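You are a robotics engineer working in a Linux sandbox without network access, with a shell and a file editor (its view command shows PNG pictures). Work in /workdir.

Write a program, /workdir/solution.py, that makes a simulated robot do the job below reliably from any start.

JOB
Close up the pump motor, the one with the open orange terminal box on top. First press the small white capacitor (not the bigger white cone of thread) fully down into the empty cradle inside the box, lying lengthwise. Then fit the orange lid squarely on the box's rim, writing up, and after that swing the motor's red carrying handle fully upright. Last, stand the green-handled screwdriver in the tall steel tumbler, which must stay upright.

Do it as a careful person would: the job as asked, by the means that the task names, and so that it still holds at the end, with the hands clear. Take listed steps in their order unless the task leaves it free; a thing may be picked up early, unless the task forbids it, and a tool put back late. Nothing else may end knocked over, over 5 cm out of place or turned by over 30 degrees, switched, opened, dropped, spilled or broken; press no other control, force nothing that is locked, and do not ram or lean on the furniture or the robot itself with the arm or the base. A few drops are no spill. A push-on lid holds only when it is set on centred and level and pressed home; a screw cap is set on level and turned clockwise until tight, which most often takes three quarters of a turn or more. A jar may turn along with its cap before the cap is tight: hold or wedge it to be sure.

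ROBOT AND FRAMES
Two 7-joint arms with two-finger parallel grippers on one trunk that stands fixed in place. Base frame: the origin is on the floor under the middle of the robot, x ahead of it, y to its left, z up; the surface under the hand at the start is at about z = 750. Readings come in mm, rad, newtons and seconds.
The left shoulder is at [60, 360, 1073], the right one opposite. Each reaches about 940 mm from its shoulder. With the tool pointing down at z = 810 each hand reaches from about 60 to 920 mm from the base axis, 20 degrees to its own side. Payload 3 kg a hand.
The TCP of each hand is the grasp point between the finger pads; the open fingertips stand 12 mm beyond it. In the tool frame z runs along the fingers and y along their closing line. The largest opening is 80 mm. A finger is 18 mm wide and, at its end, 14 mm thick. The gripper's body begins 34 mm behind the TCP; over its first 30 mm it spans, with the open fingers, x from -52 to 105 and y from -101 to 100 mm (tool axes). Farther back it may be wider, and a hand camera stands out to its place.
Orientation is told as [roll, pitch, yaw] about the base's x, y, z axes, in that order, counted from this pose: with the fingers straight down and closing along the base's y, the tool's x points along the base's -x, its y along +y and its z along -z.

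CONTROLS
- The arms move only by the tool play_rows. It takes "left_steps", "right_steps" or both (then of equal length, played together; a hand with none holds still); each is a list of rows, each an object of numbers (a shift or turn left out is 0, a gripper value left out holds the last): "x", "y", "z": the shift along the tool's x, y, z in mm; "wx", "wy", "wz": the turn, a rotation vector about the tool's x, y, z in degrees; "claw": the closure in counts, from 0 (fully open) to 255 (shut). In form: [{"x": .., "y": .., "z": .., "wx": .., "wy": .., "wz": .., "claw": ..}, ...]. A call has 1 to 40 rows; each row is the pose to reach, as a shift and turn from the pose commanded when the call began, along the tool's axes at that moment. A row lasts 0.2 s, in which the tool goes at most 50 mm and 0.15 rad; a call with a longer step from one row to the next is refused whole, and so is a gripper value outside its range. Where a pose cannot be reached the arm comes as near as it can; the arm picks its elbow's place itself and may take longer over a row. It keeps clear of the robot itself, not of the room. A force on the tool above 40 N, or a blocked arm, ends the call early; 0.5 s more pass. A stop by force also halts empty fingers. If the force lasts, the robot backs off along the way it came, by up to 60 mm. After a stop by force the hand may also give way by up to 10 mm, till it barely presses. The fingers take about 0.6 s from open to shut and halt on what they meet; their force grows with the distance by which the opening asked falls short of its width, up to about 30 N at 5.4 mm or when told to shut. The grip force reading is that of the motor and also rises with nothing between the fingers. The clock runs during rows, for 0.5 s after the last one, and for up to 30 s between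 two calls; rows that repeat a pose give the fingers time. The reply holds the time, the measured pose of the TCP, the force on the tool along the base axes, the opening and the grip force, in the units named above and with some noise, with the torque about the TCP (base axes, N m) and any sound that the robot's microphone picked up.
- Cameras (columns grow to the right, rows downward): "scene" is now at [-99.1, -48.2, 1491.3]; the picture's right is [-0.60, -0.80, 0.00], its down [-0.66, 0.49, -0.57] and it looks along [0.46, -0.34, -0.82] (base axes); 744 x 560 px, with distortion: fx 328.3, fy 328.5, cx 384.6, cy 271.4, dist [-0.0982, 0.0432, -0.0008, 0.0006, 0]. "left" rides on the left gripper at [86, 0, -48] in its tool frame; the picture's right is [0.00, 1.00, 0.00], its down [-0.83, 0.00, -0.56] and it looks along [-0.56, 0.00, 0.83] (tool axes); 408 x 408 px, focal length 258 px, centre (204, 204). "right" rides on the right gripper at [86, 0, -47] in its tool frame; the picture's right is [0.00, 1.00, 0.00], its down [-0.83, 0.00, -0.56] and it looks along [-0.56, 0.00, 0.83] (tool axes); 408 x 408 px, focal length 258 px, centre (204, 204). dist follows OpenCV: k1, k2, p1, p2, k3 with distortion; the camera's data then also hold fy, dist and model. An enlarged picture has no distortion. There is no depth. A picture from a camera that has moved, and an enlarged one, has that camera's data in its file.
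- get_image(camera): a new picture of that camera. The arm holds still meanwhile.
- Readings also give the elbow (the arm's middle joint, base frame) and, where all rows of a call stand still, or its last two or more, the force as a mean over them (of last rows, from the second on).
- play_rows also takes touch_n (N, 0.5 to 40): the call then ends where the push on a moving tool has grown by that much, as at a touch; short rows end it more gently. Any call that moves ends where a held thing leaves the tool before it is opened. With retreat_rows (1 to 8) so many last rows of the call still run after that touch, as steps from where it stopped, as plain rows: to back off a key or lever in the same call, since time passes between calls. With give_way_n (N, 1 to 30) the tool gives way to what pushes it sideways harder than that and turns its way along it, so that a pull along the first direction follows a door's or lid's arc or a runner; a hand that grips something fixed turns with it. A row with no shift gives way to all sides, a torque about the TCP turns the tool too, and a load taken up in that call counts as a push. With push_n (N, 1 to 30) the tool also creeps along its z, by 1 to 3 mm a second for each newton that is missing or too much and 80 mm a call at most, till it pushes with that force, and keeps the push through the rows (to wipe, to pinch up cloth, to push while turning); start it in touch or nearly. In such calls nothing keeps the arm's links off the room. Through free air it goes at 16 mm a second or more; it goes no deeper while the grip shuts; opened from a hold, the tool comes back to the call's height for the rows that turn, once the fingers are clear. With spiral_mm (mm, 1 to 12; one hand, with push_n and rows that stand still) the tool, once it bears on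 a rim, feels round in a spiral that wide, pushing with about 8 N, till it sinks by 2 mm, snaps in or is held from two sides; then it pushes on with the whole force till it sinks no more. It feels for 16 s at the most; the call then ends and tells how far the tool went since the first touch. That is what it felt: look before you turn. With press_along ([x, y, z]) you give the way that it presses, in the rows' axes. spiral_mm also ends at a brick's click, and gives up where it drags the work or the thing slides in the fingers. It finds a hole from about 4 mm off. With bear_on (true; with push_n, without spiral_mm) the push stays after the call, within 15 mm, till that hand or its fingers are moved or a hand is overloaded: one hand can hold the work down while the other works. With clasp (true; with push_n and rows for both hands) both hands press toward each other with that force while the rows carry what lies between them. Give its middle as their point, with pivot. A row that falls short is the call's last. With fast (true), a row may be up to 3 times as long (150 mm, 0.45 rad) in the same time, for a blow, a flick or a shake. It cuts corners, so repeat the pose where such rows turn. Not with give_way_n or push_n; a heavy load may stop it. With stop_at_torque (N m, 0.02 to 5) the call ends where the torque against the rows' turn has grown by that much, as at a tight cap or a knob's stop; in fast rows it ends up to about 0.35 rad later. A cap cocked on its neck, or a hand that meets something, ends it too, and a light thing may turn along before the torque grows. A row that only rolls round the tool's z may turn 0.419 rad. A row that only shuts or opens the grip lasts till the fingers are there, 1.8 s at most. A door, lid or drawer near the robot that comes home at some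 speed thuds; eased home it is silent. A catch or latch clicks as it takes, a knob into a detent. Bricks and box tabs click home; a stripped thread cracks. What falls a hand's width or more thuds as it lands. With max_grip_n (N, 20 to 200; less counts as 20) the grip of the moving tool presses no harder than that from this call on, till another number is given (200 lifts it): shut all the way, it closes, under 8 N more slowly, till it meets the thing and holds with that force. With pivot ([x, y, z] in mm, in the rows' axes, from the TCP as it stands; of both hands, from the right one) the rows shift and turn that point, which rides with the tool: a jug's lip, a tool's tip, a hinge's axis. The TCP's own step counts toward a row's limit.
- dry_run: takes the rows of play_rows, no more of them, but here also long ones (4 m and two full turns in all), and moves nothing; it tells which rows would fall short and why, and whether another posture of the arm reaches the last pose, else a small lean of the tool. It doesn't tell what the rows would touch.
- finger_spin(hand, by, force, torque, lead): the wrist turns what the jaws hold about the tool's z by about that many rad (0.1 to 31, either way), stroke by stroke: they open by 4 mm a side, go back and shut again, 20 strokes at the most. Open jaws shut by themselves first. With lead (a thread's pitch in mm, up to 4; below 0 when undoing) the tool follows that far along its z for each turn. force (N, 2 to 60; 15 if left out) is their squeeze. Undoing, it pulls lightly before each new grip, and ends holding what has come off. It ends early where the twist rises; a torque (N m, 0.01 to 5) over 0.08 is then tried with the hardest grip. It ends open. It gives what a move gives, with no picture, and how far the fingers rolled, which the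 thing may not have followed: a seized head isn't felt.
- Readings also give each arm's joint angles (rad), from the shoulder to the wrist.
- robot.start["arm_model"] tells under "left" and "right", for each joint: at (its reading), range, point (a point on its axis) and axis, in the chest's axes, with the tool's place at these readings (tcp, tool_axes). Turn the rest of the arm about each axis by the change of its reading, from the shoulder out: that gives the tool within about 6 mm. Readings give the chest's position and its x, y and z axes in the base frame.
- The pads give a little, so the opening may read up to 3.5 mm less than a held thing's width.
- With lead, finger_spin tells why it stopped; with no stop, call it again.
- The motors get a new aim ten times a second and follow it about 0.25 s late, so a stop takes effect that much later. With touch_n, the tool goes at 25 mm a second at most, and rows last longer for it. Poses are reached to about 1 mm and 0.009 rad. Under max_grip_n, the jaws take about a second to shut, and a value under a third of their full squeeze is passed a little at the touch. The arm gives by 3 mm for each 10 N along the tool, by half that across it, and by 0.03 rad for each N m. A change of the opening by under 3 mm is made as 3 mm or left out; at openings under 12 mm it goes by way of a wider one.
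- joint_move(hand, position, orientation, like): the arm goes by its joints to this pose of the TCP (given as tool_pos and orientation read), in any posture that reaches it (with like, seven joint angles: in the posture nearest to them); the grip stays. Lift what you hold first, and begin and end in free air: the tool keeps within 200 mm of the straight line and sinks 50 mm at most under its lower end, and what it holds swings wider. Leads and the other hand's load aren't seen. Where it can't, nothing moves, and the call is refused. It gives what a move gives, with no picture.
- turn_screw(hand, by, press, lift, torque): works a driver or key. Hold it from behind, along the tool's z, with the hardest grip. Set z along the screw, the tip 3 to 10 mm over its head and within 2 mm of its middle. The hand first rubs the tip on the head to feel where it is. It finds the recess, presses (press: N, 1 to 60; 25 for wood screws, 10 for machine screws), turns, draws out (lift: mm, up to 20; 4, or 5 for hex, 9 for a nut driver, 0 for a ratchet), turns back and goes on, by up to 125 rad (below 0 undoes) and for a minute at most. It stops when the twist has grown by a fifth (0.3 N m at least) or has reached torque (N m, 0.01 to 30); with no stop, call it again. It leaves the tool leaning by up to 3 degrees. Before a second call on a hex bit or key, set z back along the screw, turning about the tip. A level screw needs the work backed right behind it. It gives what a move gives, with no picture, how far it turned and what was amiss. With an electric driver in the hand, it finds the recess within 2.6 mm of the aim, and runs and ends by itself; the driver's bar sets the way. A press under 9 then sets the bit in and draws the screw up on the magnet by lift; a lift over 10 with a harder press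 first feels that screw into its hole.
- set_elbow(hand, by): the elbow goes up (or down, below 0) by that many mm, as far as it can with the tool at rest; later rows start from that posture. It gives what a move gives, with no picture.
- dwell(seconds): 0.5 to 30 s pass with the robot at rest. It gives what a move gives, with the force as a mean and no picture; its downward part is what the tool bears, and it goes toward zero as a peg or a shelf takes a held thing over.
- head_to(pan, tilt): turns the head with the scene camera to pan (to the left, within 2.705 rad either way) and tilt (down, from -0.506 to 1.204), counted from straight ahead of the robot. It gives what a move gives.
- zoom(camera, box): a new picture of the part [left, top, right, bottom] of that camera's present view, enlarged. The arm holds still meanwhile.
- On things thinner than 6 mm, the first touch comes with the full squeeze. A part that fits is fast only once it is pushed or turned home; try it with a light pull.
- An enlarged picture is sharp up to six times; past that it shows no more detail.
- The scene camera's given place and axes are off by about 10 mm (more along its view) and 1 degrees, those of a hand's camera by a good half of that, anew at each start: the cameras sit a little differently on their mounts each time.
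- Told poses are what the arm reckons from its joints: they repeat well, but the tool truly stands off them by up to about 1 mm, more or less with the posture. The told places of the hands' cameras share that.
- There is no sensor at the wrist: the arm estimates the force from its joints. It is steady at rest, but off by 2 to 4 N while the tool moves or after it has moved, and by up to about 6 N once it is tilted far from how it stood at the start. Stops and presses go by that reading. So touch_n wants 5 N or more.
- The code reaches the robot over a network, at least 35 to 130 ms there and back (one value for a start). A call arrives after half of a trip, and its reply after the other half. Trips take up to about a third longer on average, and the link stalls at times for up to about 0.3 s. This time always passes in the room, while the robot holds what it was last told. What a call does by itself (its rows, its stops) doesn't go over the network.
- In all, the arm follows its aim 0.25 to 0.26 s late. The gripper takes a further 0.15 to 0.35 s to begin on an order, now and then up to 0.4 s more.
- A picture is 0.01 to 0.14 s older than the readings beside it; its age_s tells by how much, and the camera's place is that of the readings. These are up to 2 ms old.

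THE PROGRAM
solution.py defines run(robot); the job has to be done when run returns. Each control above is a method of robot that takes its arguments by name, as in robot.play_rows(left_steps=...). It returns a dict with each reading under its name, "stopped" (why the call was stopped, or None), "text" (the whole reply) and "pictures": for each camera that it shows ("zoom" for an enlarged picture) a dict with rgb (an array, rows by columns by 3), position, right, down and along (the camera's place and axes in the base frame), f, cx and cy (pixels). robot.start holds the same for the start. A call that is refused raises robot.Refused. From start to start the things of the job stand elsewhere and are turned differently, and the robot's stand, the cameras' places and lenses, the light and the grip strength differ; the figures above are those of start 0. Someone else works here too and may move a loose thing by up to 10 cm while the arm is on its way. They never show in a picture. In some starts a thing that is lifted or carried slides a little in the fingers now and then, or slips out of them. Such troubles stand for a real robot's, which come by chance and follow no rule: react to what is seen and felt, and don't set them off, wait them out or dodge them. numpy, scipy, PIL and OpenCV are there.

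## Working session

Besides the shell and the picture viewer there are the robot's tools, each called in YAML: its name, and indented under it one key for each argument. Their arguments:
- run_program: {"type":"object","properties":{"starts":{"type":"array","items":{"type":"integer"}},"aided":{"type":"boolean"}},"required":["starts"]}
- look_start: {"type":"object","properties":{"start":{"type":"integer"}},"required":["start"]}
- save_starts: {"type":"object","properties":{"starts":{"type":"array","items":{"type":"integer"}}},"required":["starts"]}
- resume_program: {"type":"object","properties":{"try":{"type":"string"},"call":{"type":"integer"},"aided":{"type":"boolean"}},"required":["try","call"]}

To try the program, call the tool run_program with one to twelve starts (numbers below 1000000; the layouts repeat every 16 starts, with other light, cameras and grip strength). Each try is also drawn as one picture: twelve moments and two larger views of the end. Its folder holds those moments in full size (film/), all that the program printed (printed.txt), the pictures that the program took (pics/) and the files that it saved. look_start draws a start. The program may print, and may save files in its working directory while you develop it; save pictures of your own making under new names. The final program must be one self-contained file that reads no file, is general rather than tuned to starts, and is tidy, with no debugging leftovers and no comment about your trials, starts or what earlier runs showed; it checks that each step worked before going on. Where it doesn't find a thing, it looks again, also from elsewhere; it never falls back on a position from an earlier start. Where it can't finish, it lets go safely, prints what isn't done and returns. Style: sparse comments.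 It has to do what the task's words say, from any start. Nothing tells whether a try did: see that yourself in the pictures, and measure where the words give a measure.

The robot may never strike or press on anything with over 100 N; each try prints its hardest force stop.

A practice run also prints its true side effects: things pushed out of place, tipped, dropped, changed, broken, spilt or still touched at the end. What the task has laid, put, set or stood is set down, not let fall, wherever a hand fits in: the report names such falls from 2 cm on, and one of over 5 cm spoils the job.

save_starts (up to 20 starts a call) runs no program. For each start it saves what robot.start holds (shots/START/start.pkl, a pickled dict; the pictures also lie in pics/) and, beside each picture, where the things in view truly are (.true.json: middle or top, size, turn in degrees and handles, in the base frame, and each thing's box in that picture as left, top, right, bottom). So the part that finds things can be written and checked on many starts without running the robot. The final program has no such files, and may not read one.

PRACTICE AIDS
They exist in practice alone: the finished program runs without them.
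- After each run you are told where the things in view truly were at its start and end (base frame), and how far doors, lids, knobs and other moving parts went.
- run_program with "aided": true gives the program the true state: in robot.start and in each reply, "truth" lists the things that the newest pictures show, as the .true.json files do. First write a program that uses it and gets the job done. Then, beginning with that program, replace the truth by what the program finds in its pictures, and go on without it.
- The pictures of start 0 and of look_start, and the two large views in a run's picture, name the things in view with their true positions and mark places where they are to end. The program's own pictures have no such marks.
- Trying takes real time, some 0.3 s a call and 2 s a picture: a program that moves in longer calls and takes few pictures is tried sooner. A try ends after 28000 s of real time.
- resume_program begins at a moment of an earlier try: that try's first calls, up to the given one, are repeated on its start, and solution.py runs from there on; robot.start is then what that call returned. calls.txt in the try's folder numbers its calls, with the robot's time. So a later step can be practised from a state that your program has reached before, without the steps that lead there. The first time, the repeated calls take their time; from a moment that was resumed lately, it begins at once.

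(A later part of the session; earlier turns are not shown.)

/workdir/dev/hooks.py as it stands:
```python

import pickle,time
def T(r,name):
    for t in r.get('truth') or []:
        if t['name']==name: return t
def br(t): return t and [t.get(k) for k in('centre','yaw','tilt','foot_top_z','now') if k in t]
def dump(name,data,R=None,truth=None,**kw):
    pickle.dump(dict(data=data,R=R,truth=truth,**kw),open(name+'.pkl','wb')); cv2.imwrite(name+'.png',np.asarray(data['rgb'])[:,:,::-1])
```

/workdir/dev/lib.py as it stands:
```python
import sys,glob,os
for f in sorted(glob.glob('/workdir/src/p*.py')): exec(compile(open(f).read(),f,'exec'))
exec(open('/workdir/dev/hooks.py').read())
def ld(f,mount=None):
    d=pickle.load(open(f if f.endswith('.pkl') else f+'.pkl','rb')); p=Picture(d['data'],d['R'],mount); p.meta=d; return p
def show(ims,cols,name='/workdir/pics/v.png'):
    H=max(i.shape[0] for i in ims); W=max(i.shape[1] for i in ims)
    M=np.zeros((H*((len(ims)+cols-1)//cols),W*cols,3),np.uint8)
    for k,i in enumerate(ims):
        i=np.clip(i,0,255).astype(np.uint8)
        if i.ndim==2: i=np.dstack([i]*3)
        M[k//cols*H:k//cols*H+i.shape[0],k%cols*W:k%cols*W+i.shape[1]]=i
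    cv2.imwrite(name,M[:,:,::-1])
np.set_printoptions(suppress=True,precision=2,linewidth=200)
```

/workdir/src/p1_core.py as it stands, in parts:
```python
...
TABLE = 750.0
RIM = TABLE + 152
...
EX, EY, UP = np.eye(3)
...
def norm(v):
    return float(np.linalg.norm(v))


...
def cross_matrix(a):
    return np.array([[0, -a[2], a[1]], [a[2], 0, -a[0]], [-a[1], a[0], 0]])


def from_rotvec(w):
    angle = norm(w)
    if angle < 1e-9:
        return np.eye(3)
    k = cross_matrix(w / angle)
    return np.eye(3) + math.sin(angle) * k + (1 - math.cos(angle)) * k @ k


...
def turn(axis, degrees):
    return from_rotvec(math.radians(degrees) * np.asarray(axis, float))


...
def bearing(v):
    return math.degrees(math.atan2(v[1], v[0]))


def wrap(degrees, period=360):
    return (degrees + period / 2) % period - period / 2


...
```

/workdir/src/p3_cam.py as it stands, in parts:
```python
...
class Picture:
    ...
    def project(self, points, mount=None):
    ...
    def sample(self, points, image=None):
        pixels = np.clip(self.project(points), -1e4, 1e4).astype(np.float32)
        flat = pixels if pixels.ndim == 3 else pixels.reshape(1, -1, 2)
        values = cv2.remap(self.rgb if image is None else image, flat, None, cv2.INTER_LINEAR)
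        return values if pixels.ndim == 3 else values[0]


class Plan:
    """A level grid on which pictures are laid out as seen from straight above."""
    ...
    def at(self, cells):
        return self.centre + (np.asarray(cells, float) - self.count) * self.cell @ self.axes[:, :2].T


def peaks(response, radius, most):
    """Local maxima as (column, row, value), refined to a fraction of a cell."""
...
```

View /workdir/pics/v.png

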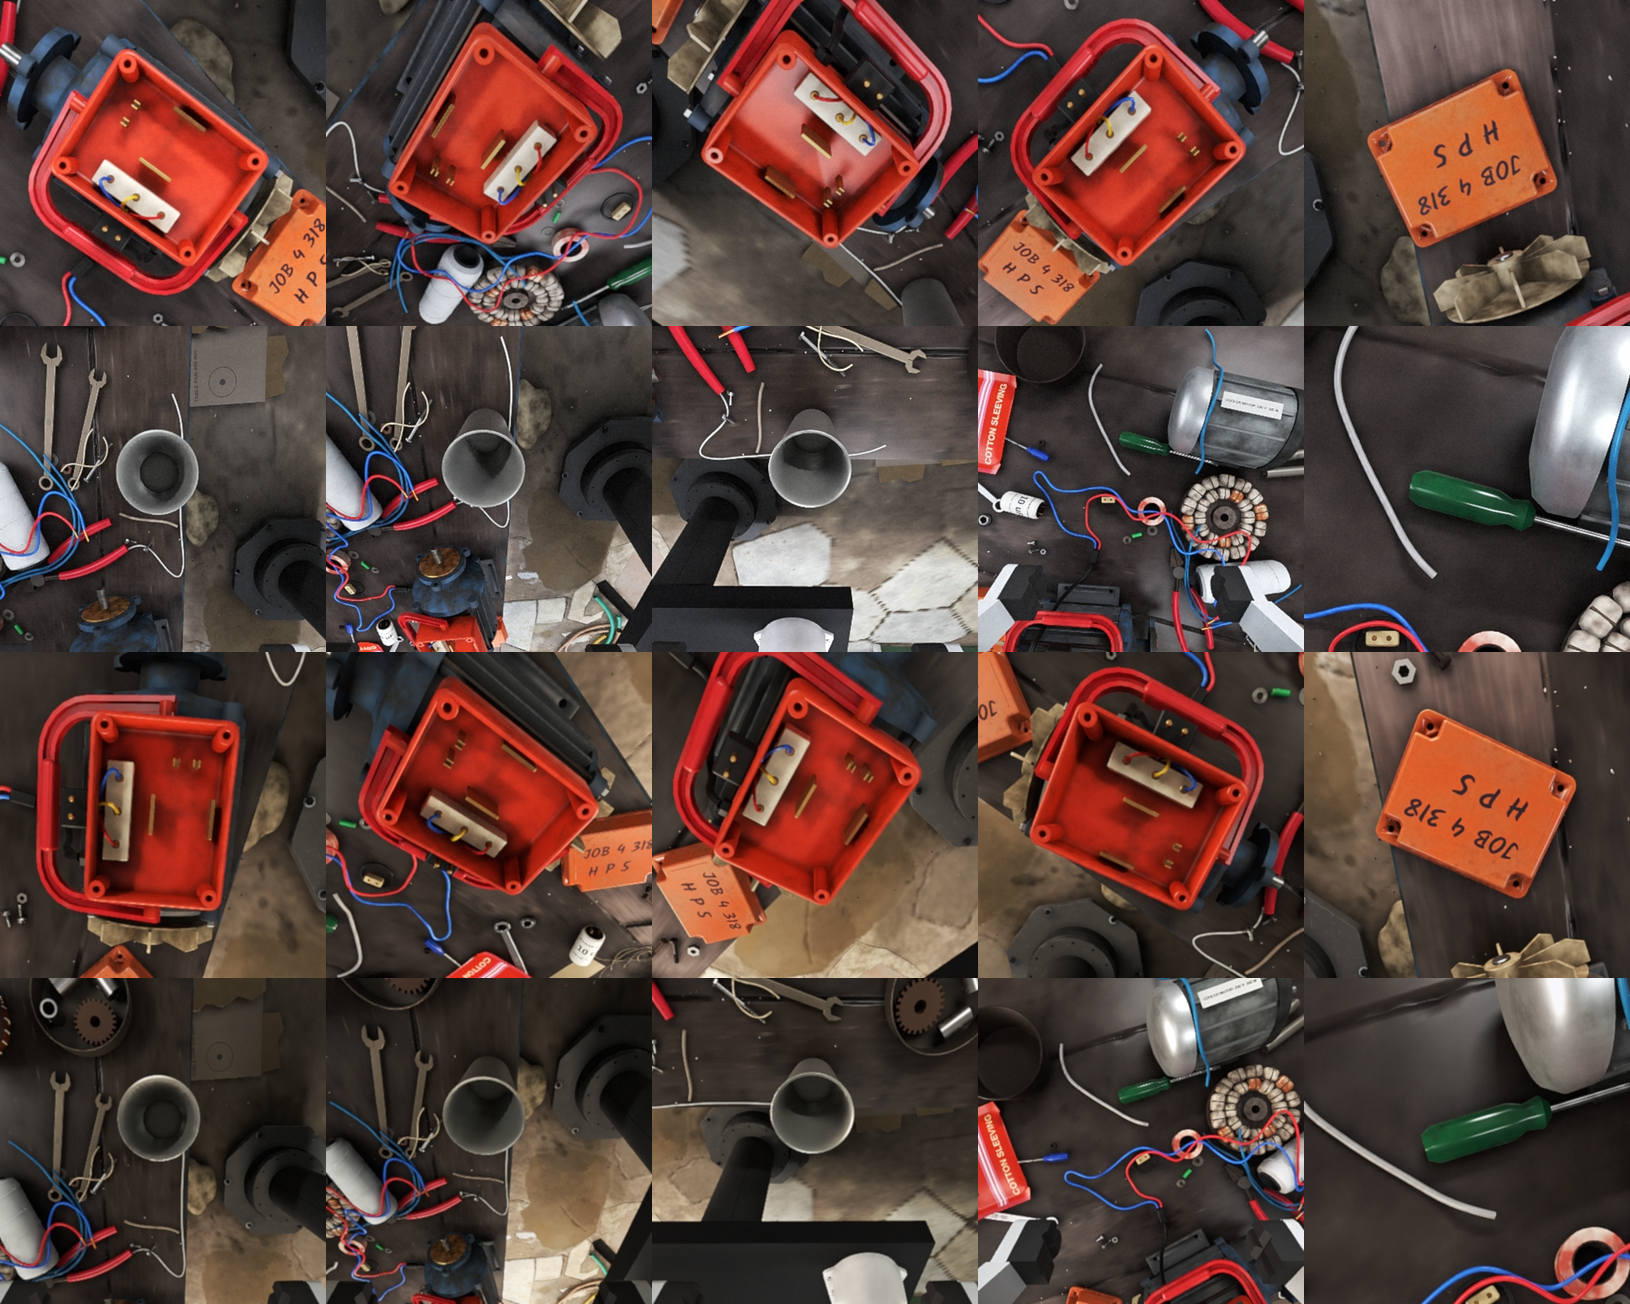

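View /workdir/pics/w.png

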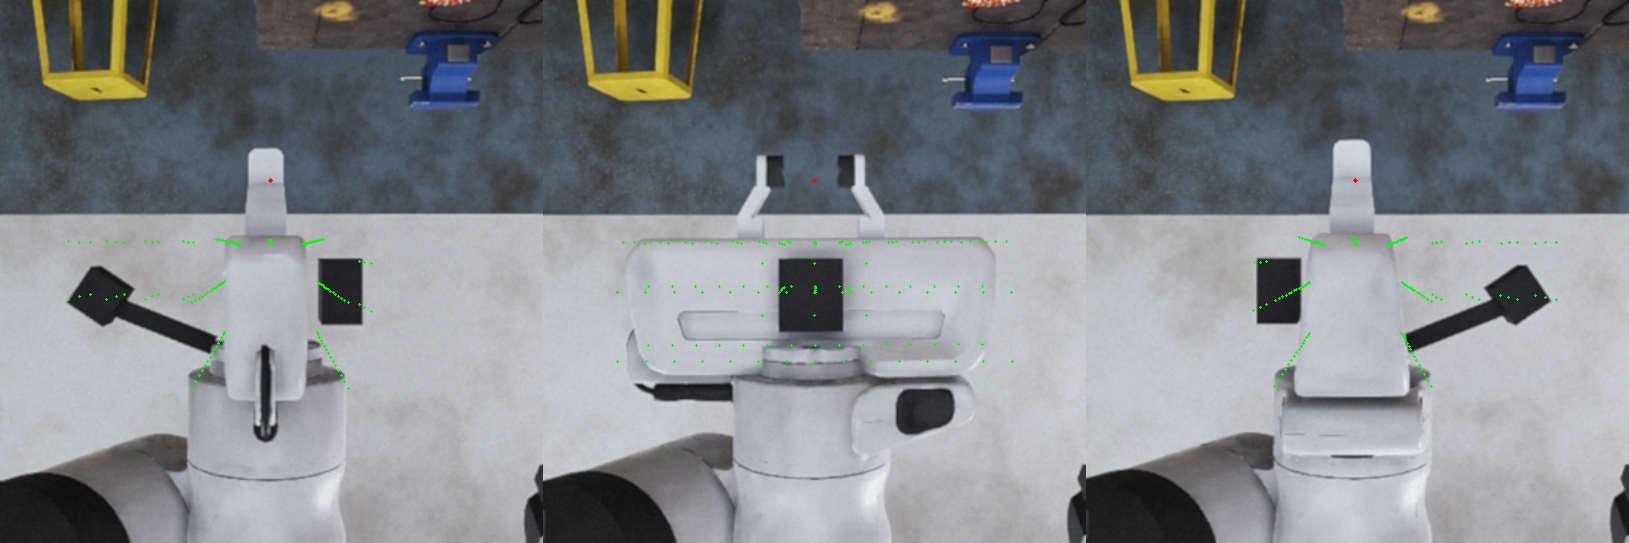

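```bash
cd /workdir; cat > src/p4_see.py <<'E'


# ---------------------------------------------------------------- box and lid: four screw holes

HOLES = np.array([[1, 1, 0], [-1, 1, 0], [-1, -1, 0], [1, -1, 0]]) * [46.5, 34.5, 0]
LID_FLANGE, LID_TOP, LID_LIP = 6.0, 27.0, 3.0


def ramp(x, low, high):
    return np.clip((x - low) / (high - low), 0, 1)


def hue_saturation(rgb):
    hsv = cv2.cvtColor(rgb + 2, cv2.COLOR_RGB2HSV)
    return wrap(hsv[..., 0]), hsv[..., 1], hsv[..., 2]


def warm(rgb):
    hue, saturation, value = hue_saturation(rgb)
    return ramp(saturation, 0.42, 0.62) * ramp(-np.abs(hue - 7), -28, -20) * ramp(value, 35, 55)


def hole_spots(picture, centre, half):
    plan = Plan(centre, half, 0.4)
    rgb = picture.sample(plan.points)
    red = np.log(rgb[..., 0] + 15)
    y, x = np.mgrid[-11:12, -11:12] * plan.cell
    radius, angle = np.hypot(x, y), np.arctan2(y, x)

    def mean(image, kernel):
        return cv2.filter2D(image, -1, (kernel / kernel.sum()).astype(np.float32))

    ring = ramp(radius, 2.1, 2.5) * ramp(-radius, -4.1, -3.7)
    core = mean(red, ramp(-radius, -2.2, -1.8))
    sectors = np.array([mean(red, ring * (np.cos(angle - a) > 0.7)) for a in np.arange(6) * math.pi / 3])
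    tinted = ramp(mean(rgb[..., 0] - rgb[..., 1], ring) / mean(rgb[..., 0] + 10, ring), 0.05, 0.2)
    response = (0.6 * sectors.mean(0) + 0.4 * sectors.min(0) - core) * tinted * (sectors.min(0) > core)
    found = peaks(response, 5, 40)
    found = found[found[:, 2] > 0.06]
    return plan.at(found[:, :2]), np.minimum(found[:, 2], 0.5)


def hole_pattern(picture, centre, half, slack=0.06):
    """The four holes of box or lid near a point: (middle, yaw, pixels), a missing hole as NaN; or None."""
    spots, strength = hole_spots(picture, centre, half)
    z, model = spots[:, 0] + 1j * spots[:, 1], HOLES[:, 0] + 1j * HOLES[:, 1]
    best, best_score = None, 0
    for i, j in itertools.permutations(range(len(z)), 2):
        factor = (z[i] - z[j]) / (model[0] - model[1])
        if abs(abs(factor) - 1) > slack:
            continue
        misses = np.abs(z[i] + (model - model[0]) * factor - z[:, None])
        nearest, miss = misses.argmin(0), misses.min(0)
        seen = miss < 1.2 + 25 * slack
        score = ((0.25 + strength[nearest]) * (1 - miss / 6))[seen].sum()
        if seen.sum() >= 3 and score > best_score:
            best, best_score = (nearest, seen), score
    if best is None:
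        return None
    nearest, seen = best
    factor, middle = np.linalg.lstsq(np.c_[model, np.ones(4)][seen], z[nearest][seen], rcond=None)[0]
    pixels = np.where(seen[:, None], picture.project(spots[nearest]), np.nan)
    return np.array([middle.real, middle.imag, centre[2]]), math.degrees(np.angle(factor)), pixels


def facing(pattern, yaw):
    """The same pattern, numbered from the end that points nearest to yaw."""
    middle, own, pixels = pattern
    return pattern if abs(wrap(own - yaw)) < 90 else (middle, wrap(own + 180), np.roll(pixels, 2, 0))


def hole_errors(picture, pixels, middle, axes, mount=None):
    scale = norm(picture.position - middle) / picture.focal[0]
    return np.nan_to_num(picture.project(middle + HOLES @ axes.T, mount) - pixels).ravel() * scale


def calibrate(views, middle, yaw):
    """Mount errors of the hand cameras and the place of the box, from (camera number, picture, pixels)."""
    def errors(x):
        axes = turn(UP, x[15])
        parts = [hole_errors(picture, pixels, x[12:15], axes, x[6 * n:6 * n + 6]) / 0.25 for n, picture, pixels in views]
        return np.concatenate(parts + [x[:12] / np.tile([7, 7, 7, 0.8, 0.8, 0.8], 2), [(x[14] - RIM) / 0.7]])

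    fit = least_squares(errors, np.r_[np.zeros(12), middle, yaw], loss='soft_l1', f_scale=1.5)
    return fit.x[:12].reshape(2, 6), fit.x[12:15], fit.x[15], fit.fun[:-13] * 0.25
E
cat > dev/t1.py <<'E'
exec(open('/workdir/dev/lib.py').read())
def calib(D,verbose=True):
    views=[]; 
    for n,s in enumerate(('left','right')):
        for k in range(4):
            p=ld(f'{D}/{s}_box{k}'); c=np.array(T(p.meta,'terminal box rim')['top']); t0=time.time()
            pat=hole_pattern(p,c,85,0.1)
            if pat is None: print('none',s,k); continue
            pat=facing(pat,-79); views.append((n,p,pat[2]))
            if verbose: print(s,k,pat[0]-c,round(pat[1],1),np.isnan(pat[2][:,0]).sum(),np.round(hole_spots(p,c,85)[1][:8],2),'%.2f'%(time.time()-t0))
    m,mid,yaw,res=calibrate(views,c,-79)
    if verbose: print(m,mid-c,yaw,'\n',res.reshape(-1,8))
    return m,views,mid
if __name__=='__main__':
  for D in sys.argv[1:]:
    m,views,c=calib(D)
    for sub in ([0,1,2,4,5,6],[0,1,3,4,5,7],[1,2,3,5,6,7],[0,2,4,6]):
        r=calibrate([views[i] for i in sub],c,-79); print(sub,r[0].ravel(),r[1]-c)
    p=ld(D+'/lid',m[0]); t=T(p.meta,'terminal box lid'); c=np.array(t['centre']); c[2]=756
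    pat=hole_pattern(p,c,90); print(pat[0]-c,pat[1],t['yaw'],hole_spots(p,c,90)[1][:10])
    r=least_squares(lambda x:hole_errors(p,pat[2],x[:3],turn(UP,x[3])),np.r_[pat[0],pat[1]]); print(r.x,r.fun)
E
python dev/t1.py runs/013_start11 runs/013_start1
```

```text
left 0 [ 2.68 -2.92  0.  ] -78.9 0 [0.5 0.5 0.5 0.5 0.5 0.5 0.5 0.5] 0.24
left 1 [-1.38 -1.73  0.  ] -79.0 0 [0.5 0.5 0.5 0.5 0.5 0.5 0.5 0.5] 0.21
left 2 [-0.6   1.91  0.  ] -79.0 0 [0.5 0.5 0.5 0.5 0.5 0.5 0.5 0.5] 0.21
left 3 [2.62 1.1  0.  ] -78.9 0 [0.5 0.5 0.5 0.5 0.5 0.5 0.5 0.5] 0.21
right 0 [ 7.05 -3.98  0.  ] -79.5 0 [0.5 0.5 0.5 0.5 0.5 0.5 0.5 0.5] 0.20
right 1 [ 6.94 -3.81  0.  ] -79.5 0 [0.5 0.5 0.5 0.5 0.5 0.5 0.5 0.5] 0.21
right 2 [4.38 5.87 0.  ] -79.4 0 [0.5 0.5 0.5 0.5 0.5 0.5 0.5 0.5] 0.21
right 3 [-4.12  4.07  0.  ] -79.5 0 [0.5 0.5 0.5 0.5 0.5 0.5 0.5 0.5] 0.22
[[ 2.04  2.68 -7.81  0.    0.   -0.  ]
 [ 3.99  5.55  0.82 -0.    0.    0.  ]] [ 0.9  -0.46 -0.21] -79.20522466982794 
 [[ 0.4  -0.43  0.08  0.09  0.44  0.22  0.75 -0.23]
 [-0.22 -0.05 -0.12  0.28  0.03 -0.   -0.07 -0.29]
 [ 0.07  0.43  0.18  0.    0.01 -0.2  -0.12  0.2 ]
 [-0.08 -0.02 -0.3  -0.36 -0.64  0.02 -0.3   0.29]
 [ 0.31  0.13  0.34 -0.31  0.18 -0.45 -0.04  0.01]
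 [ 0.18  0.46  0.03 -0.06 -0.05  0.21 -0.31  0.9 ]
 [-0.63 -0.27 -0.09 -0.35  0.03 -0.57 -0.32 -0.59]
 [-0.    0.04 -0.16  0.57  0.29  0.5   0.26  0.02]]
[0, 1, 2, 4, 5, 6] [ 2.04  2.75 -7.56 -0.    0.   -0.    4.1   5.51  1.18  0.   -0.    0.  ] [-0.03 -0.04 -0.28]
[0, 1, 3, 4, 5, 7] [ 1.95  2.63 -7.15  0.    0.   -0.    3.7   5.58  1.41 -0.    0.    0.  ] [ 0.14 -0.09 -0.61]
[1, 2, 3, 5, 6, 7] [ 2.03  2.47 -8.7  -0.    0.   -0.    3.89  5.56 -0.01 -0.   -0.   -0.  ] [-0.25  0.1   0.83]
[0, 2, 4, 6] [ 2.09  2.9  -8.16 -0.    0.   -0.    4.34  5.45  0.71 -0.   -0.   -0.  ] [ 0.08 -0.11  0.22]
[ 0.39 -0.45  0.  ] -166.2001349329292 14.0 [0.5  0.5  0.5  0.5  0.49 0.46 0.44 0.44 0.44 0.44]
[ 545.39   27.54  756.3  -166.2 ] [-0.03  0.04 -0.03  0.07 -0.04 -0.1   0.1   0.01]
left 0 [-1.87  5.77  0.  ] -79.3 0 [0.5 0.5 0.5 0.5 0.5 0.5 0.5 0.5] 0.18
left 1 [-1.97  6.48  0.  ] -79.4 0 [0.5 0.5 0.5 0.5 0.5 0.5 0.5 0.5] 0.18
left 2 [7.38 2.69 0.  ] -79.3 0 [0.5 0.5 0.5 0.5 0.5 0.5 0.5 0.5] 0.18
left 3 [ 3.36 -7.38  0.  ] -79.3 0 [0.5 0.5 0.5 0.5 0.5 0.5 0.5 0.5] 0.18
right 0 [ 2.97 -0.06  0.  ] -79.2 0 [0.5 0.5 0.5 0.5 0.5 0.5 0.5 0.5] 0.17
right 1 [ 0.76 -2.45  0.  ] -79.3 0 [0.5  0.5  0.5  0.5  0.5  0.5  0.5  0.47] 0.17
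right 2 [2.75 1.   0.  ] -79.3 0 [0.5 0.5 0.5 0.5 0.5 0.5 0.5 0.5] 0.18
right 3 [-0.04  2.5   0.  ] -79.1 0 [0.5 0.5 0.5 0.5 0.5 0.5 0.5 0.5] 0.18
[[-7.63 -4.99  7.76  0.    0.   -0.  ]
 [-0.21  2.45 -2.14  0.    0.   -0.  ]] [ 0.39 -0.29  0.19] -79.28531947652922 
 [[ 0.72 -0.03  0.91 -0.06  0.85 -0.08  0.85 -0.07]
 [ 0.31 -0.12  0.19 -0.22  0.1  -0.39  0.27 -0.19]
 [-0.21  0.2  -0.43  0.26 -0.17  0.21 -0.1   0.17]
 [-0.81  0.13 -0.49  0.08 -0.74 -0.01 -0.71  0.09]
 [ 0.17 -0.53  0.06 -0.56 -0.05 -0.27  0.26 -0.49]
 [-0.68  0.2  -0.54  0.27 -0.6   0.52 -1.02  0.52]
 [ 0.04 -0.26  0.24 -0.34  0.28 -0.42  0.22 -0.23]
 [ 0.14  0.64  0.13  0.28  0.05  0.23 -0.01  0.5 ]]
[0, 1, 2, 4, 5, 6] [-7.47 -4.63  7.99 -0.    0.    0.   -0.26  2.33 -1.68  0.   -0.   -0.  ] [ 0.01  0.21 -0.34]
[0, 1, 3, 4, 5, 7] [-7.53 -4.93  7.61  0.   -0.   -0.   -0.34  2.42 -2.46 -0.   -0.   -0.  ] [-0.09 -0.08  0.21]
[1, 2, 3, 5, 6, 7] [-7.63 -5.32  6.89  0.   -0.   -0.   -0.36  2.37 -3.16 -0.    0.   -0.  ] [-0.21  0.04  0.85]
[0, 2, 4, 6] [-8.2  -4.7   8.09 -0.    0.   -0.    0.63  2.67 -1.33  0.   -0.    0.  ] [ 0.24 -0.61 -0.45]
[ 0.26 -0.39  0.  ] 146.53810889166243 -33.0 [0.5  0.5  0.5  0.5  0.5  0.5  0.5  0.49 0.48 0.47]
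[510.24 306.6  756.94 146.53] [-0.04 -0.01 -0.05  0.01  0.05 -0.07  0.04  0.07]
```

```bash
cd /workdir; python - <<'E'
import re
s=open('src/p1_core.py').read()
s=s.replace("""    if angle < 1e-9:
        return np.eye(3)
""","""    if angle < 1e-6:
        return np.eye(3) + cross_matrix(w)
""")
open('src/p1_core.py','w').write(s)
s=open('src/p4_see.py').read()
a=s.index("    sectors = np.array"); b=s.index("    found = peaks(response")
s=s[:a]+"""    sectors = np.array([mean(both, ring * (np.cos(angle - a) > 0.7)) for a in np.arange(6) * math.pi / 3])
    around, tint = sectors[..., 0], sectors[..., 1].min(0)
    response = (0.6 * around.mean(0) + 0.4 * around.min(0) - core) * ramp(tint, 0.08, 0.25) * (around.min(0) > core)
"""+s[b:]
s=s.replace("    red = np.log(rgb[..., 0] + 15)\n","    red = np.log(rgb[..., 0] + 15)\n    both = np.dstack([red, red - np.log(rgb[..., 1] + 15)])\n")
s=s.replace("np.minimum(found[:, 2], 0.5)","np.minimum(found[:, 2], 0.6)")
open('src/p4_see.py','w').write(s)
E
sed -i 's/if verbose: print(m,mid-c,yaw,.*/if verbose: print(m,mid-c,yaw,np.abs(res).reshape(-1,8).max(1))/' dev/t1.py; python dev/t1.py runs/013_start11 runs/013_start1
```

```text
left 0 [ 2.68 -2.92  0.  ] -78.9 0 [0.6  0.6  0.6  0.6  0.58 0.57 0.56 0.53] 0.28
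left 1 [-1.38 -1.73  0.  ] -79.0 0 [0.6  0.6  0.6  0.56 0.55 0.55 0.49 0.47] 0.27
left 2 [-0.6   1.91  0.  ] -79.0 0 [0.6  0.6  0.6  0.6  0.6  0.47 0.42 0.37] 0.27
left 3 [2.62 1.1  0.  ] -78.9 0 [0.6  0.6  0.6  0.6  0.55 0.53 0.51 0.51] 0.27
right 0 [ 7.05 -3.98  0.  ] -79.5 0 [0.6  0.6  0.6  0.6  0.6  0.6  0.6  0.58] 0.27
right 1 [ 6.94 -3.81  0.  ] -79.5 0 [0.6  0.6  0.6  0.6  0.43 0.42 0.37 0.35] 0.27
right 2 [4.38 5.87 0.  ] -79.4 0 [0.6  0.6  0.6  0.6  0.6  0.56 0.46 0.43] 0.25
right 3 [-4.12  4.07  0.  ] -79.5 0 [0.6  0.6  0.6  0.6  0.57 0.56 0.53 0.49] 0.27
[[ 1.79  1.04 -8.21 -0.42  0.07  0.08]
 [ 2.48  5.26 -0.07  0.05  0.4  -0.37]] [ 0.8  -0.47  0.03] -79.10120950903499 [0.17 0.17 0.27 0.08 0.14 0.12 0.31 0.11]
[0, 1, 2, 4, 5, 6] [ 1.54  1.22 -8.33 -0.39  0.12  0.12  2.52  5.01 -0.07 -0.01  0.39 -0.33] [ 0.04 -0.05  0.03]
[0, 1, 3, 4, 5, 7] [ 1.53  0.91 -8.41 -0.43  0.16 -0.    2.44  5.2  -0.19  0.04  0.4  -0.45] [-0.04 -0.02  0.14]
[1, 2, 3, 5, 6, 7] [ 2.77  1.91 -7.88 -0.28 -0.21  0.37  1.96  5.99 -0.44  0.14  0.54 -0.07] [-0.06  0.02  0.16]
[0, 2, 4, 6] [ 0.79  0.56 -8.92 -0.47  0.29 -0.05  4.18  3.28  0.45 -0.28  0.03 -0.55] [0.11 0.02 0.12]
[ 1.01 -0.49  0.  ] -166.41972673491992 14.0 [0.6  0.6  0.6  0.53 0.5  0.46 0.45 0.44 0.44 0.43]
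[ 546.01   27.5   756.61 -166.42] [ 0.03  0.06 -0.05  0.05 -0.03 -0.06  0.05 -0.05]
left 0 [-1.87  5.77  0.  ] -79.3 0 [0.6  0.6  0.6  0.6  0.56 0.55 0.52 0.52] 0.30
left 1 [-1.97  6.48  0.  ] -79.4 0 [0.6  0.6  0.6  0.6  0.51 0.49 0.41 0.39] 0.22
left 2 [7.38 2.69 0.  ] -79.3 0 [0.6  0.6  0.6  0.6  0.6  0.6  0.6  0.54] 0.24
left 3 [ 3.36 -7.38  0.  ] -79.3 0 [0.6  0.6  0.6  0.6  0.6  0.56 0.5  0.45] 0.40
right 0 [ 2.97 -0.06  0.  ] -79.2 0 [0.6  0.6  0.6  0.6  0.6  0.51 0.49 0.48] 0.30
right 1 [ 0.76 -2.45  0.  ] -79.3 0 [0.6  0.6  0.6  0.6  0.44 0.41 0.36 0.35] 0.30
right 2 [2.75 1.   0.  ] -79.3 0 [0.6  0.6  0.6  0.6  0.6  0.6  0.54 0.52] 0.34
right 3 [-0.04  2.5   0.  ] -79.1 0 [0.6  0.6  0.6  0.6  0.57 0.52 0.45 0.45] 0.25
[[-7.48 -6.93  7.7  -0.43 -0.05 -0.21]
 [-2.2   1.19 -3.39 -0.28  0.53 -0.07]] [ 0.38 -0.4   0.41] -79.20482997277098 [0.22 0.71 0.46 0.33 0.19 0.68 0.29 0.49]
[0, 1, 2, 4, 5, 6] [-7.77 -5.99  7.57 -0.24 -0.03 -0.27 -2.64 -0.4  -3.62 -0.5   0.66 -0.23] [ 0.3  -0.11  0.05]
[0, 1, 3, 4, 5, 7] [-9.03 -6.51  5.12 -0.29  0.5  -0.3  -2.74  0.3  -5.54 -0.48  0.72 -0.21] [-0.52 -0.05  1.93]
[1, 2, 3, 5, 6, 7] [-5.49 -4.38  7.27  0.23 -0.64  0.08 -1.06 -0.49 -4.1  -0.77  0.2  -0.03] [-0.39  0.01  1.26]
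[0, 2, 4, 6] [-8.06 -6.    7.85 -0.32 -0.01  0.06 -0.28  3.28 -2.07  0.08  0.19  0.21] [ 0.3  -0.35 -0.33]
[ 1.03 -0.71  0.  ] -33.396489270334385 -33.0 [0.6  0.6  0.6  0.6  0.53 0.5  0.5  0.49 0.48 0.47]
[511.   306.29 757.07 -33.4 ] [ 0.02 -0.03  0.06  0.03 -0.06  0.03 -0.02 -0.03]
```

```bash
cd /workdir; python - <<'E'
s=open('src/p4_see.py').read()
a=s.index("    def errors(x):\n        axes = turn(UP, x[15])")
s=s[:a]+'''    def errors(x):
        parts = []
        for n, picture, pixels in views:
            e = hole_errors(picture, pixels, x[12:15], turn(UP, x[15]), x[6 * n:6 * n + 6]).reshape(4, 2)
            parts += [(e - e.mean(0)).ravel() / 0.12, e.mean(0) / 0.3]
        return np.concatenate(parts + [x[:12] / np.tile([6, 6, 6, 0.5, 0.5, 0.5], 2), [(x[14] - RIM) / 0.5]])

    fit = least_squares(errors, np.r_[np.zeros(12), middle, yaw], loss='soft_l1', f_scale=2)
    return fit.x[:12].reshape(2, 6), fit.x[12:15], fit.x[15], np.abs(fit.fun[:-13]).reshape(-1, 10).max(1)
'''
open('src/p4_see.py','w').write(s)
E
sed -i 's/np.abs(res).reshape(-1,8).max(1)/res/; s/if verbose: print(s,k/if 0: print(s,k/' dev/t1.py; python dev/t1.py runs/013_start11 runs/013_start1
cat > dev/t2.py <<'E'
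exec(open('/workdir/dev/lib.py').read())
from t1 import calib
def sweep(pictures,centre,half):
    heights=np.r_[np.arange(0,30,3),np.arange(30,150,5)]
    plan=Plan([centre[0],centre[1],TABLE],half,1.5)
    feats=[]
    for p in pictures:
        g=np.log(cv2.GaussianBlur(p.rgb,(0,0),0.7)+20); g=g-0.7*cv2.GaussianBlur(g,(0,0),8)
        valid=np.ones(g.shape[:2],np.float32)
        feats.append(np.dstack([g,valid]))
    cost=[]
    for h in heights:
        w=[p.sample(plan.points+h*UP,f) for p,f in zip(pictures,feats)]
        cs=[]
        for a,b in itertools.combinations(w,2):
            d=np.minimum(np.abs(a[...,:3]-b[...,:3]).mean(-1),0.25); cs.append(d)
        cost.append(cv2.GaussianBlur(np.mean(cs,0),(0,0),2))
    return plan,heights,np.array(cost)
def pair(a,b,centre,half):
    base=b.position-a.position; yaw=bearing(base); cell=1.2
    plan=Plan([centre[0],centre[1],TABLE],half,cell,yaw)
    ims=[np.clip(255*(p.sample(plan.points)/255)**0.6,0,255).astype(np.uint8) for p in(a,b)]
    pad=80
    ims=[cv2.copyMakeBorder(i,0,0,pad,0,cv2.BORDER_CONSTANT) for i in ims]
    sg=cv2.StereoSGBM_create(-4,80,5,P1=8*75,P2=48*75,disp12MaxDiff=1,uniquenessRatio=12,speckleWindowSize=60,speckleRange=1,mode=cv2.STEREO_SGBM_MODE_HH)
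    d=sg.compute(*ims)[:,pad:]/16.*cell
    ok=d>-3*cell; t=d/(d+norm(base[:2]))
    X=plan.points+(a.position-plan.points)*t[...,None]
    return X[ok],d,ims[0][:,pad:]
def hm(X,c,half=200,cell=1.5):
    n=int(half/cell); H=np.full((2*n+1,2*n+1),-1.); ij=np.round((X[:,:2]-c[:2])/cell).astype(int)+n; k=((ij>=0)&(ij<=2*n)).all(1)
    np.maximum.at(H,(ij[k,1],ij[k,0]),np.maximum(X[k,2]-TABLE,0)); return col(H)
def col(H):
    im=cv2.applyColorMap((np.sqrt(np.clip(H,0,140)/140)*255).astype(np.uint8),cv2.COLORMAP_TURBO)[:,:,::-1].copy(); im[H<0]=0; return cv2.resize(im,None,fx=1.5,fy=1.5,interpolation=0)
out=[]
for D,n in(('runs/013_start11',1),('runs/013_start1',0)):
    m,_,_=calib(D,False); ps=[ld(f'{D}/st{k}',m[n]) for k in range(4)]; c=np.array(T(ps[0].meta,'green screwdriver')['handles'][0])
    t0=time.time(); plan,hs,cost=sweep(ps,c,200); print(time.time()-t0)
    cost[0]*=0.8; H=hs[cost.argmin(0)].astype(float)
    out+=[cv2.resize(ps[0].sample(plan.points),None,fx=1.5,fy=1.5),col(H)]
    for a,b in((0,1),(0,3)):
        X,d,im=pair(ps[a],ps[b],c,230); out.append(hm(X,c))
show(out,4)
E
cd /workdir; PYTHONPATH=dev python dev/t2.py
```

```text
[[ 1.93  1.23 -8.11 -0.38  0.04  0.11]
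 [ 2.35  5.33 -0.1   0.05  0.43 -0.34]] [ 0.76 -0.45 -0.  ] -79.12506532223522 [0.66 0.65 0.9  0.57 0.43 0.77 0.76 0.5 ]
[0, 1, 2, 4, 5, 6] [ 1.97  1.19 -8.   -0.38  0.04  0.08  2.43  5.23  0.02  0.03  0.42 -0.36] [-0.04 -0.01 -0.11]
[0, 1, 3, 4, 5, 7] [ 1.87  1.25 -7.94 -0.38  0.06  0.08  2.32  5.32  0.05  0.05  0.41 -0.38] [ 0.04 -0.05 -0.13]
[1, 2, 3, 5, 6, 7] [ 2.26  1.61 -8.07 -0.31 -0.07  0.26  2.2   5.72 -0.25  0.1   0.47 -0.19] [-0.06  0.04  0.11]
[0, 2, 4, 6] [ 1.87  1.29 -8.35 -0.38  0.05  0.14  3.1   4.69  0.04 -0.07  0.26 -0.32] [ 0.14 -0.    0.05]
[ 0.92 -0.49  0.  ] -166.4415592194301 14.0 [0.6  0.6  0.6  0.52 0.51 0.46 0.45 0.44 0.44 0.44]
[ 545.93   27.5   756.5  -166.44] [ 0.03  0.06 -0.05  0.04 -0.03 -0.06  0.06 -0.05]
[[-7.32 -6.11  8.02 -0.24 -0.1  -0.21]
 [-1.48  0.38 -2.78 -0.41  0.34 -0.16]] [ 0.46 -0.39  0.21] -79.15086129379088 [1.19 1.   1.04 1.68 0.71 1.06 0.92 2.24]
[0, 1, 2, 4, 5, 6] [-7.32 -5.87  8.21 -0.22 -0.11 -0.2  -1.37  0.16 -2.46 -0.42  0.33 -0.16] [ 0.1  -0.01 -0.25]
[0, 1, 3, 4, 5, 7] [-7.32 -6.09  7.76 -0.26 -0.06 -0.19 -1.54  0.39 -3.1  -0.42  0.35 -0.11] [-0.11 -0.04  0.25]
[1, 2, 3, 5, 6, 7] [-6.92 -5.66  7.99 -0.1  -0.22 -0.08 -1.41  0.41 -2.97 -0.47  0.31 -0.08] [-0.08  0.05  0.19]
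[0, 2, 4, 6] [-7.74 -5.89  7.91 -0.26 -0.06 -0.14 -0.41  0.78 -2.21 -0.31  0.2  -0.09] [ 0.32 -0.22 -0.11]
[ 0.8  -0.68  0.  ] 146.66384355569096 -33.0 [0.6  0.6  0.6  0.6  0.53 0.5  0.49 0.48 0.48 0.47]
[510.78 306.31 756.79 146.66] [-0.05  0.03 -0.05 -0.03  0.05 -0.04  0.05  0.04]Traceback (most recent call last):
  File "/workdir/dev/t2.py", line 1, in <module>
    exec(open('/workdir/dev/lib.py').read())
    ~~~~^^^^^^^^^^^^^^^^^^^^^^^^^^^^^^^^^^^^
  File "<string>", line 2, in <module>
  File "/workdir/src/p1_core.py", line 5, in <module>
    import cv2
ModuleNotFoundError: No module named 'cv2'
```

View /workdir/pics/v.png

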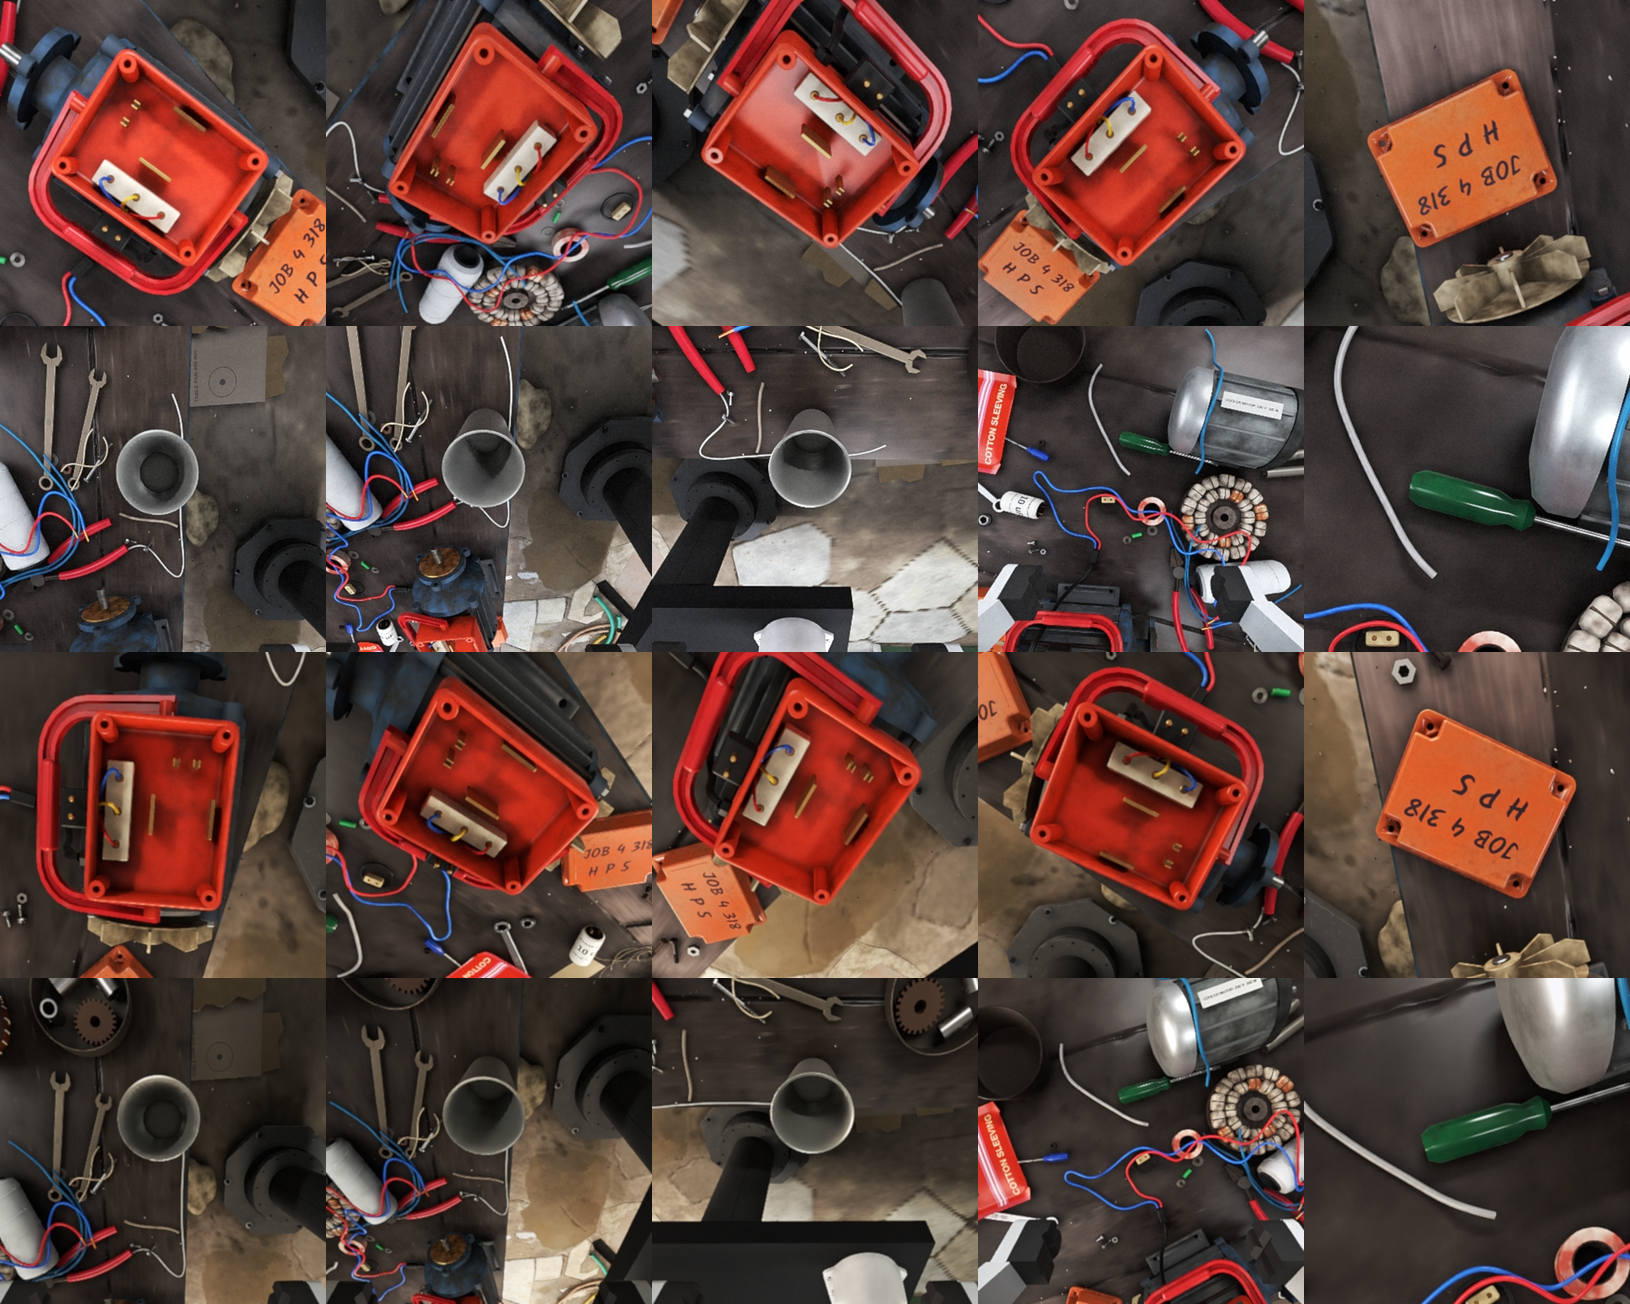

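```bash
cd /workdir; python dev/t2.py && echo ok
```

```text
1.5020034313201904
1.5422778129577637
ok
```

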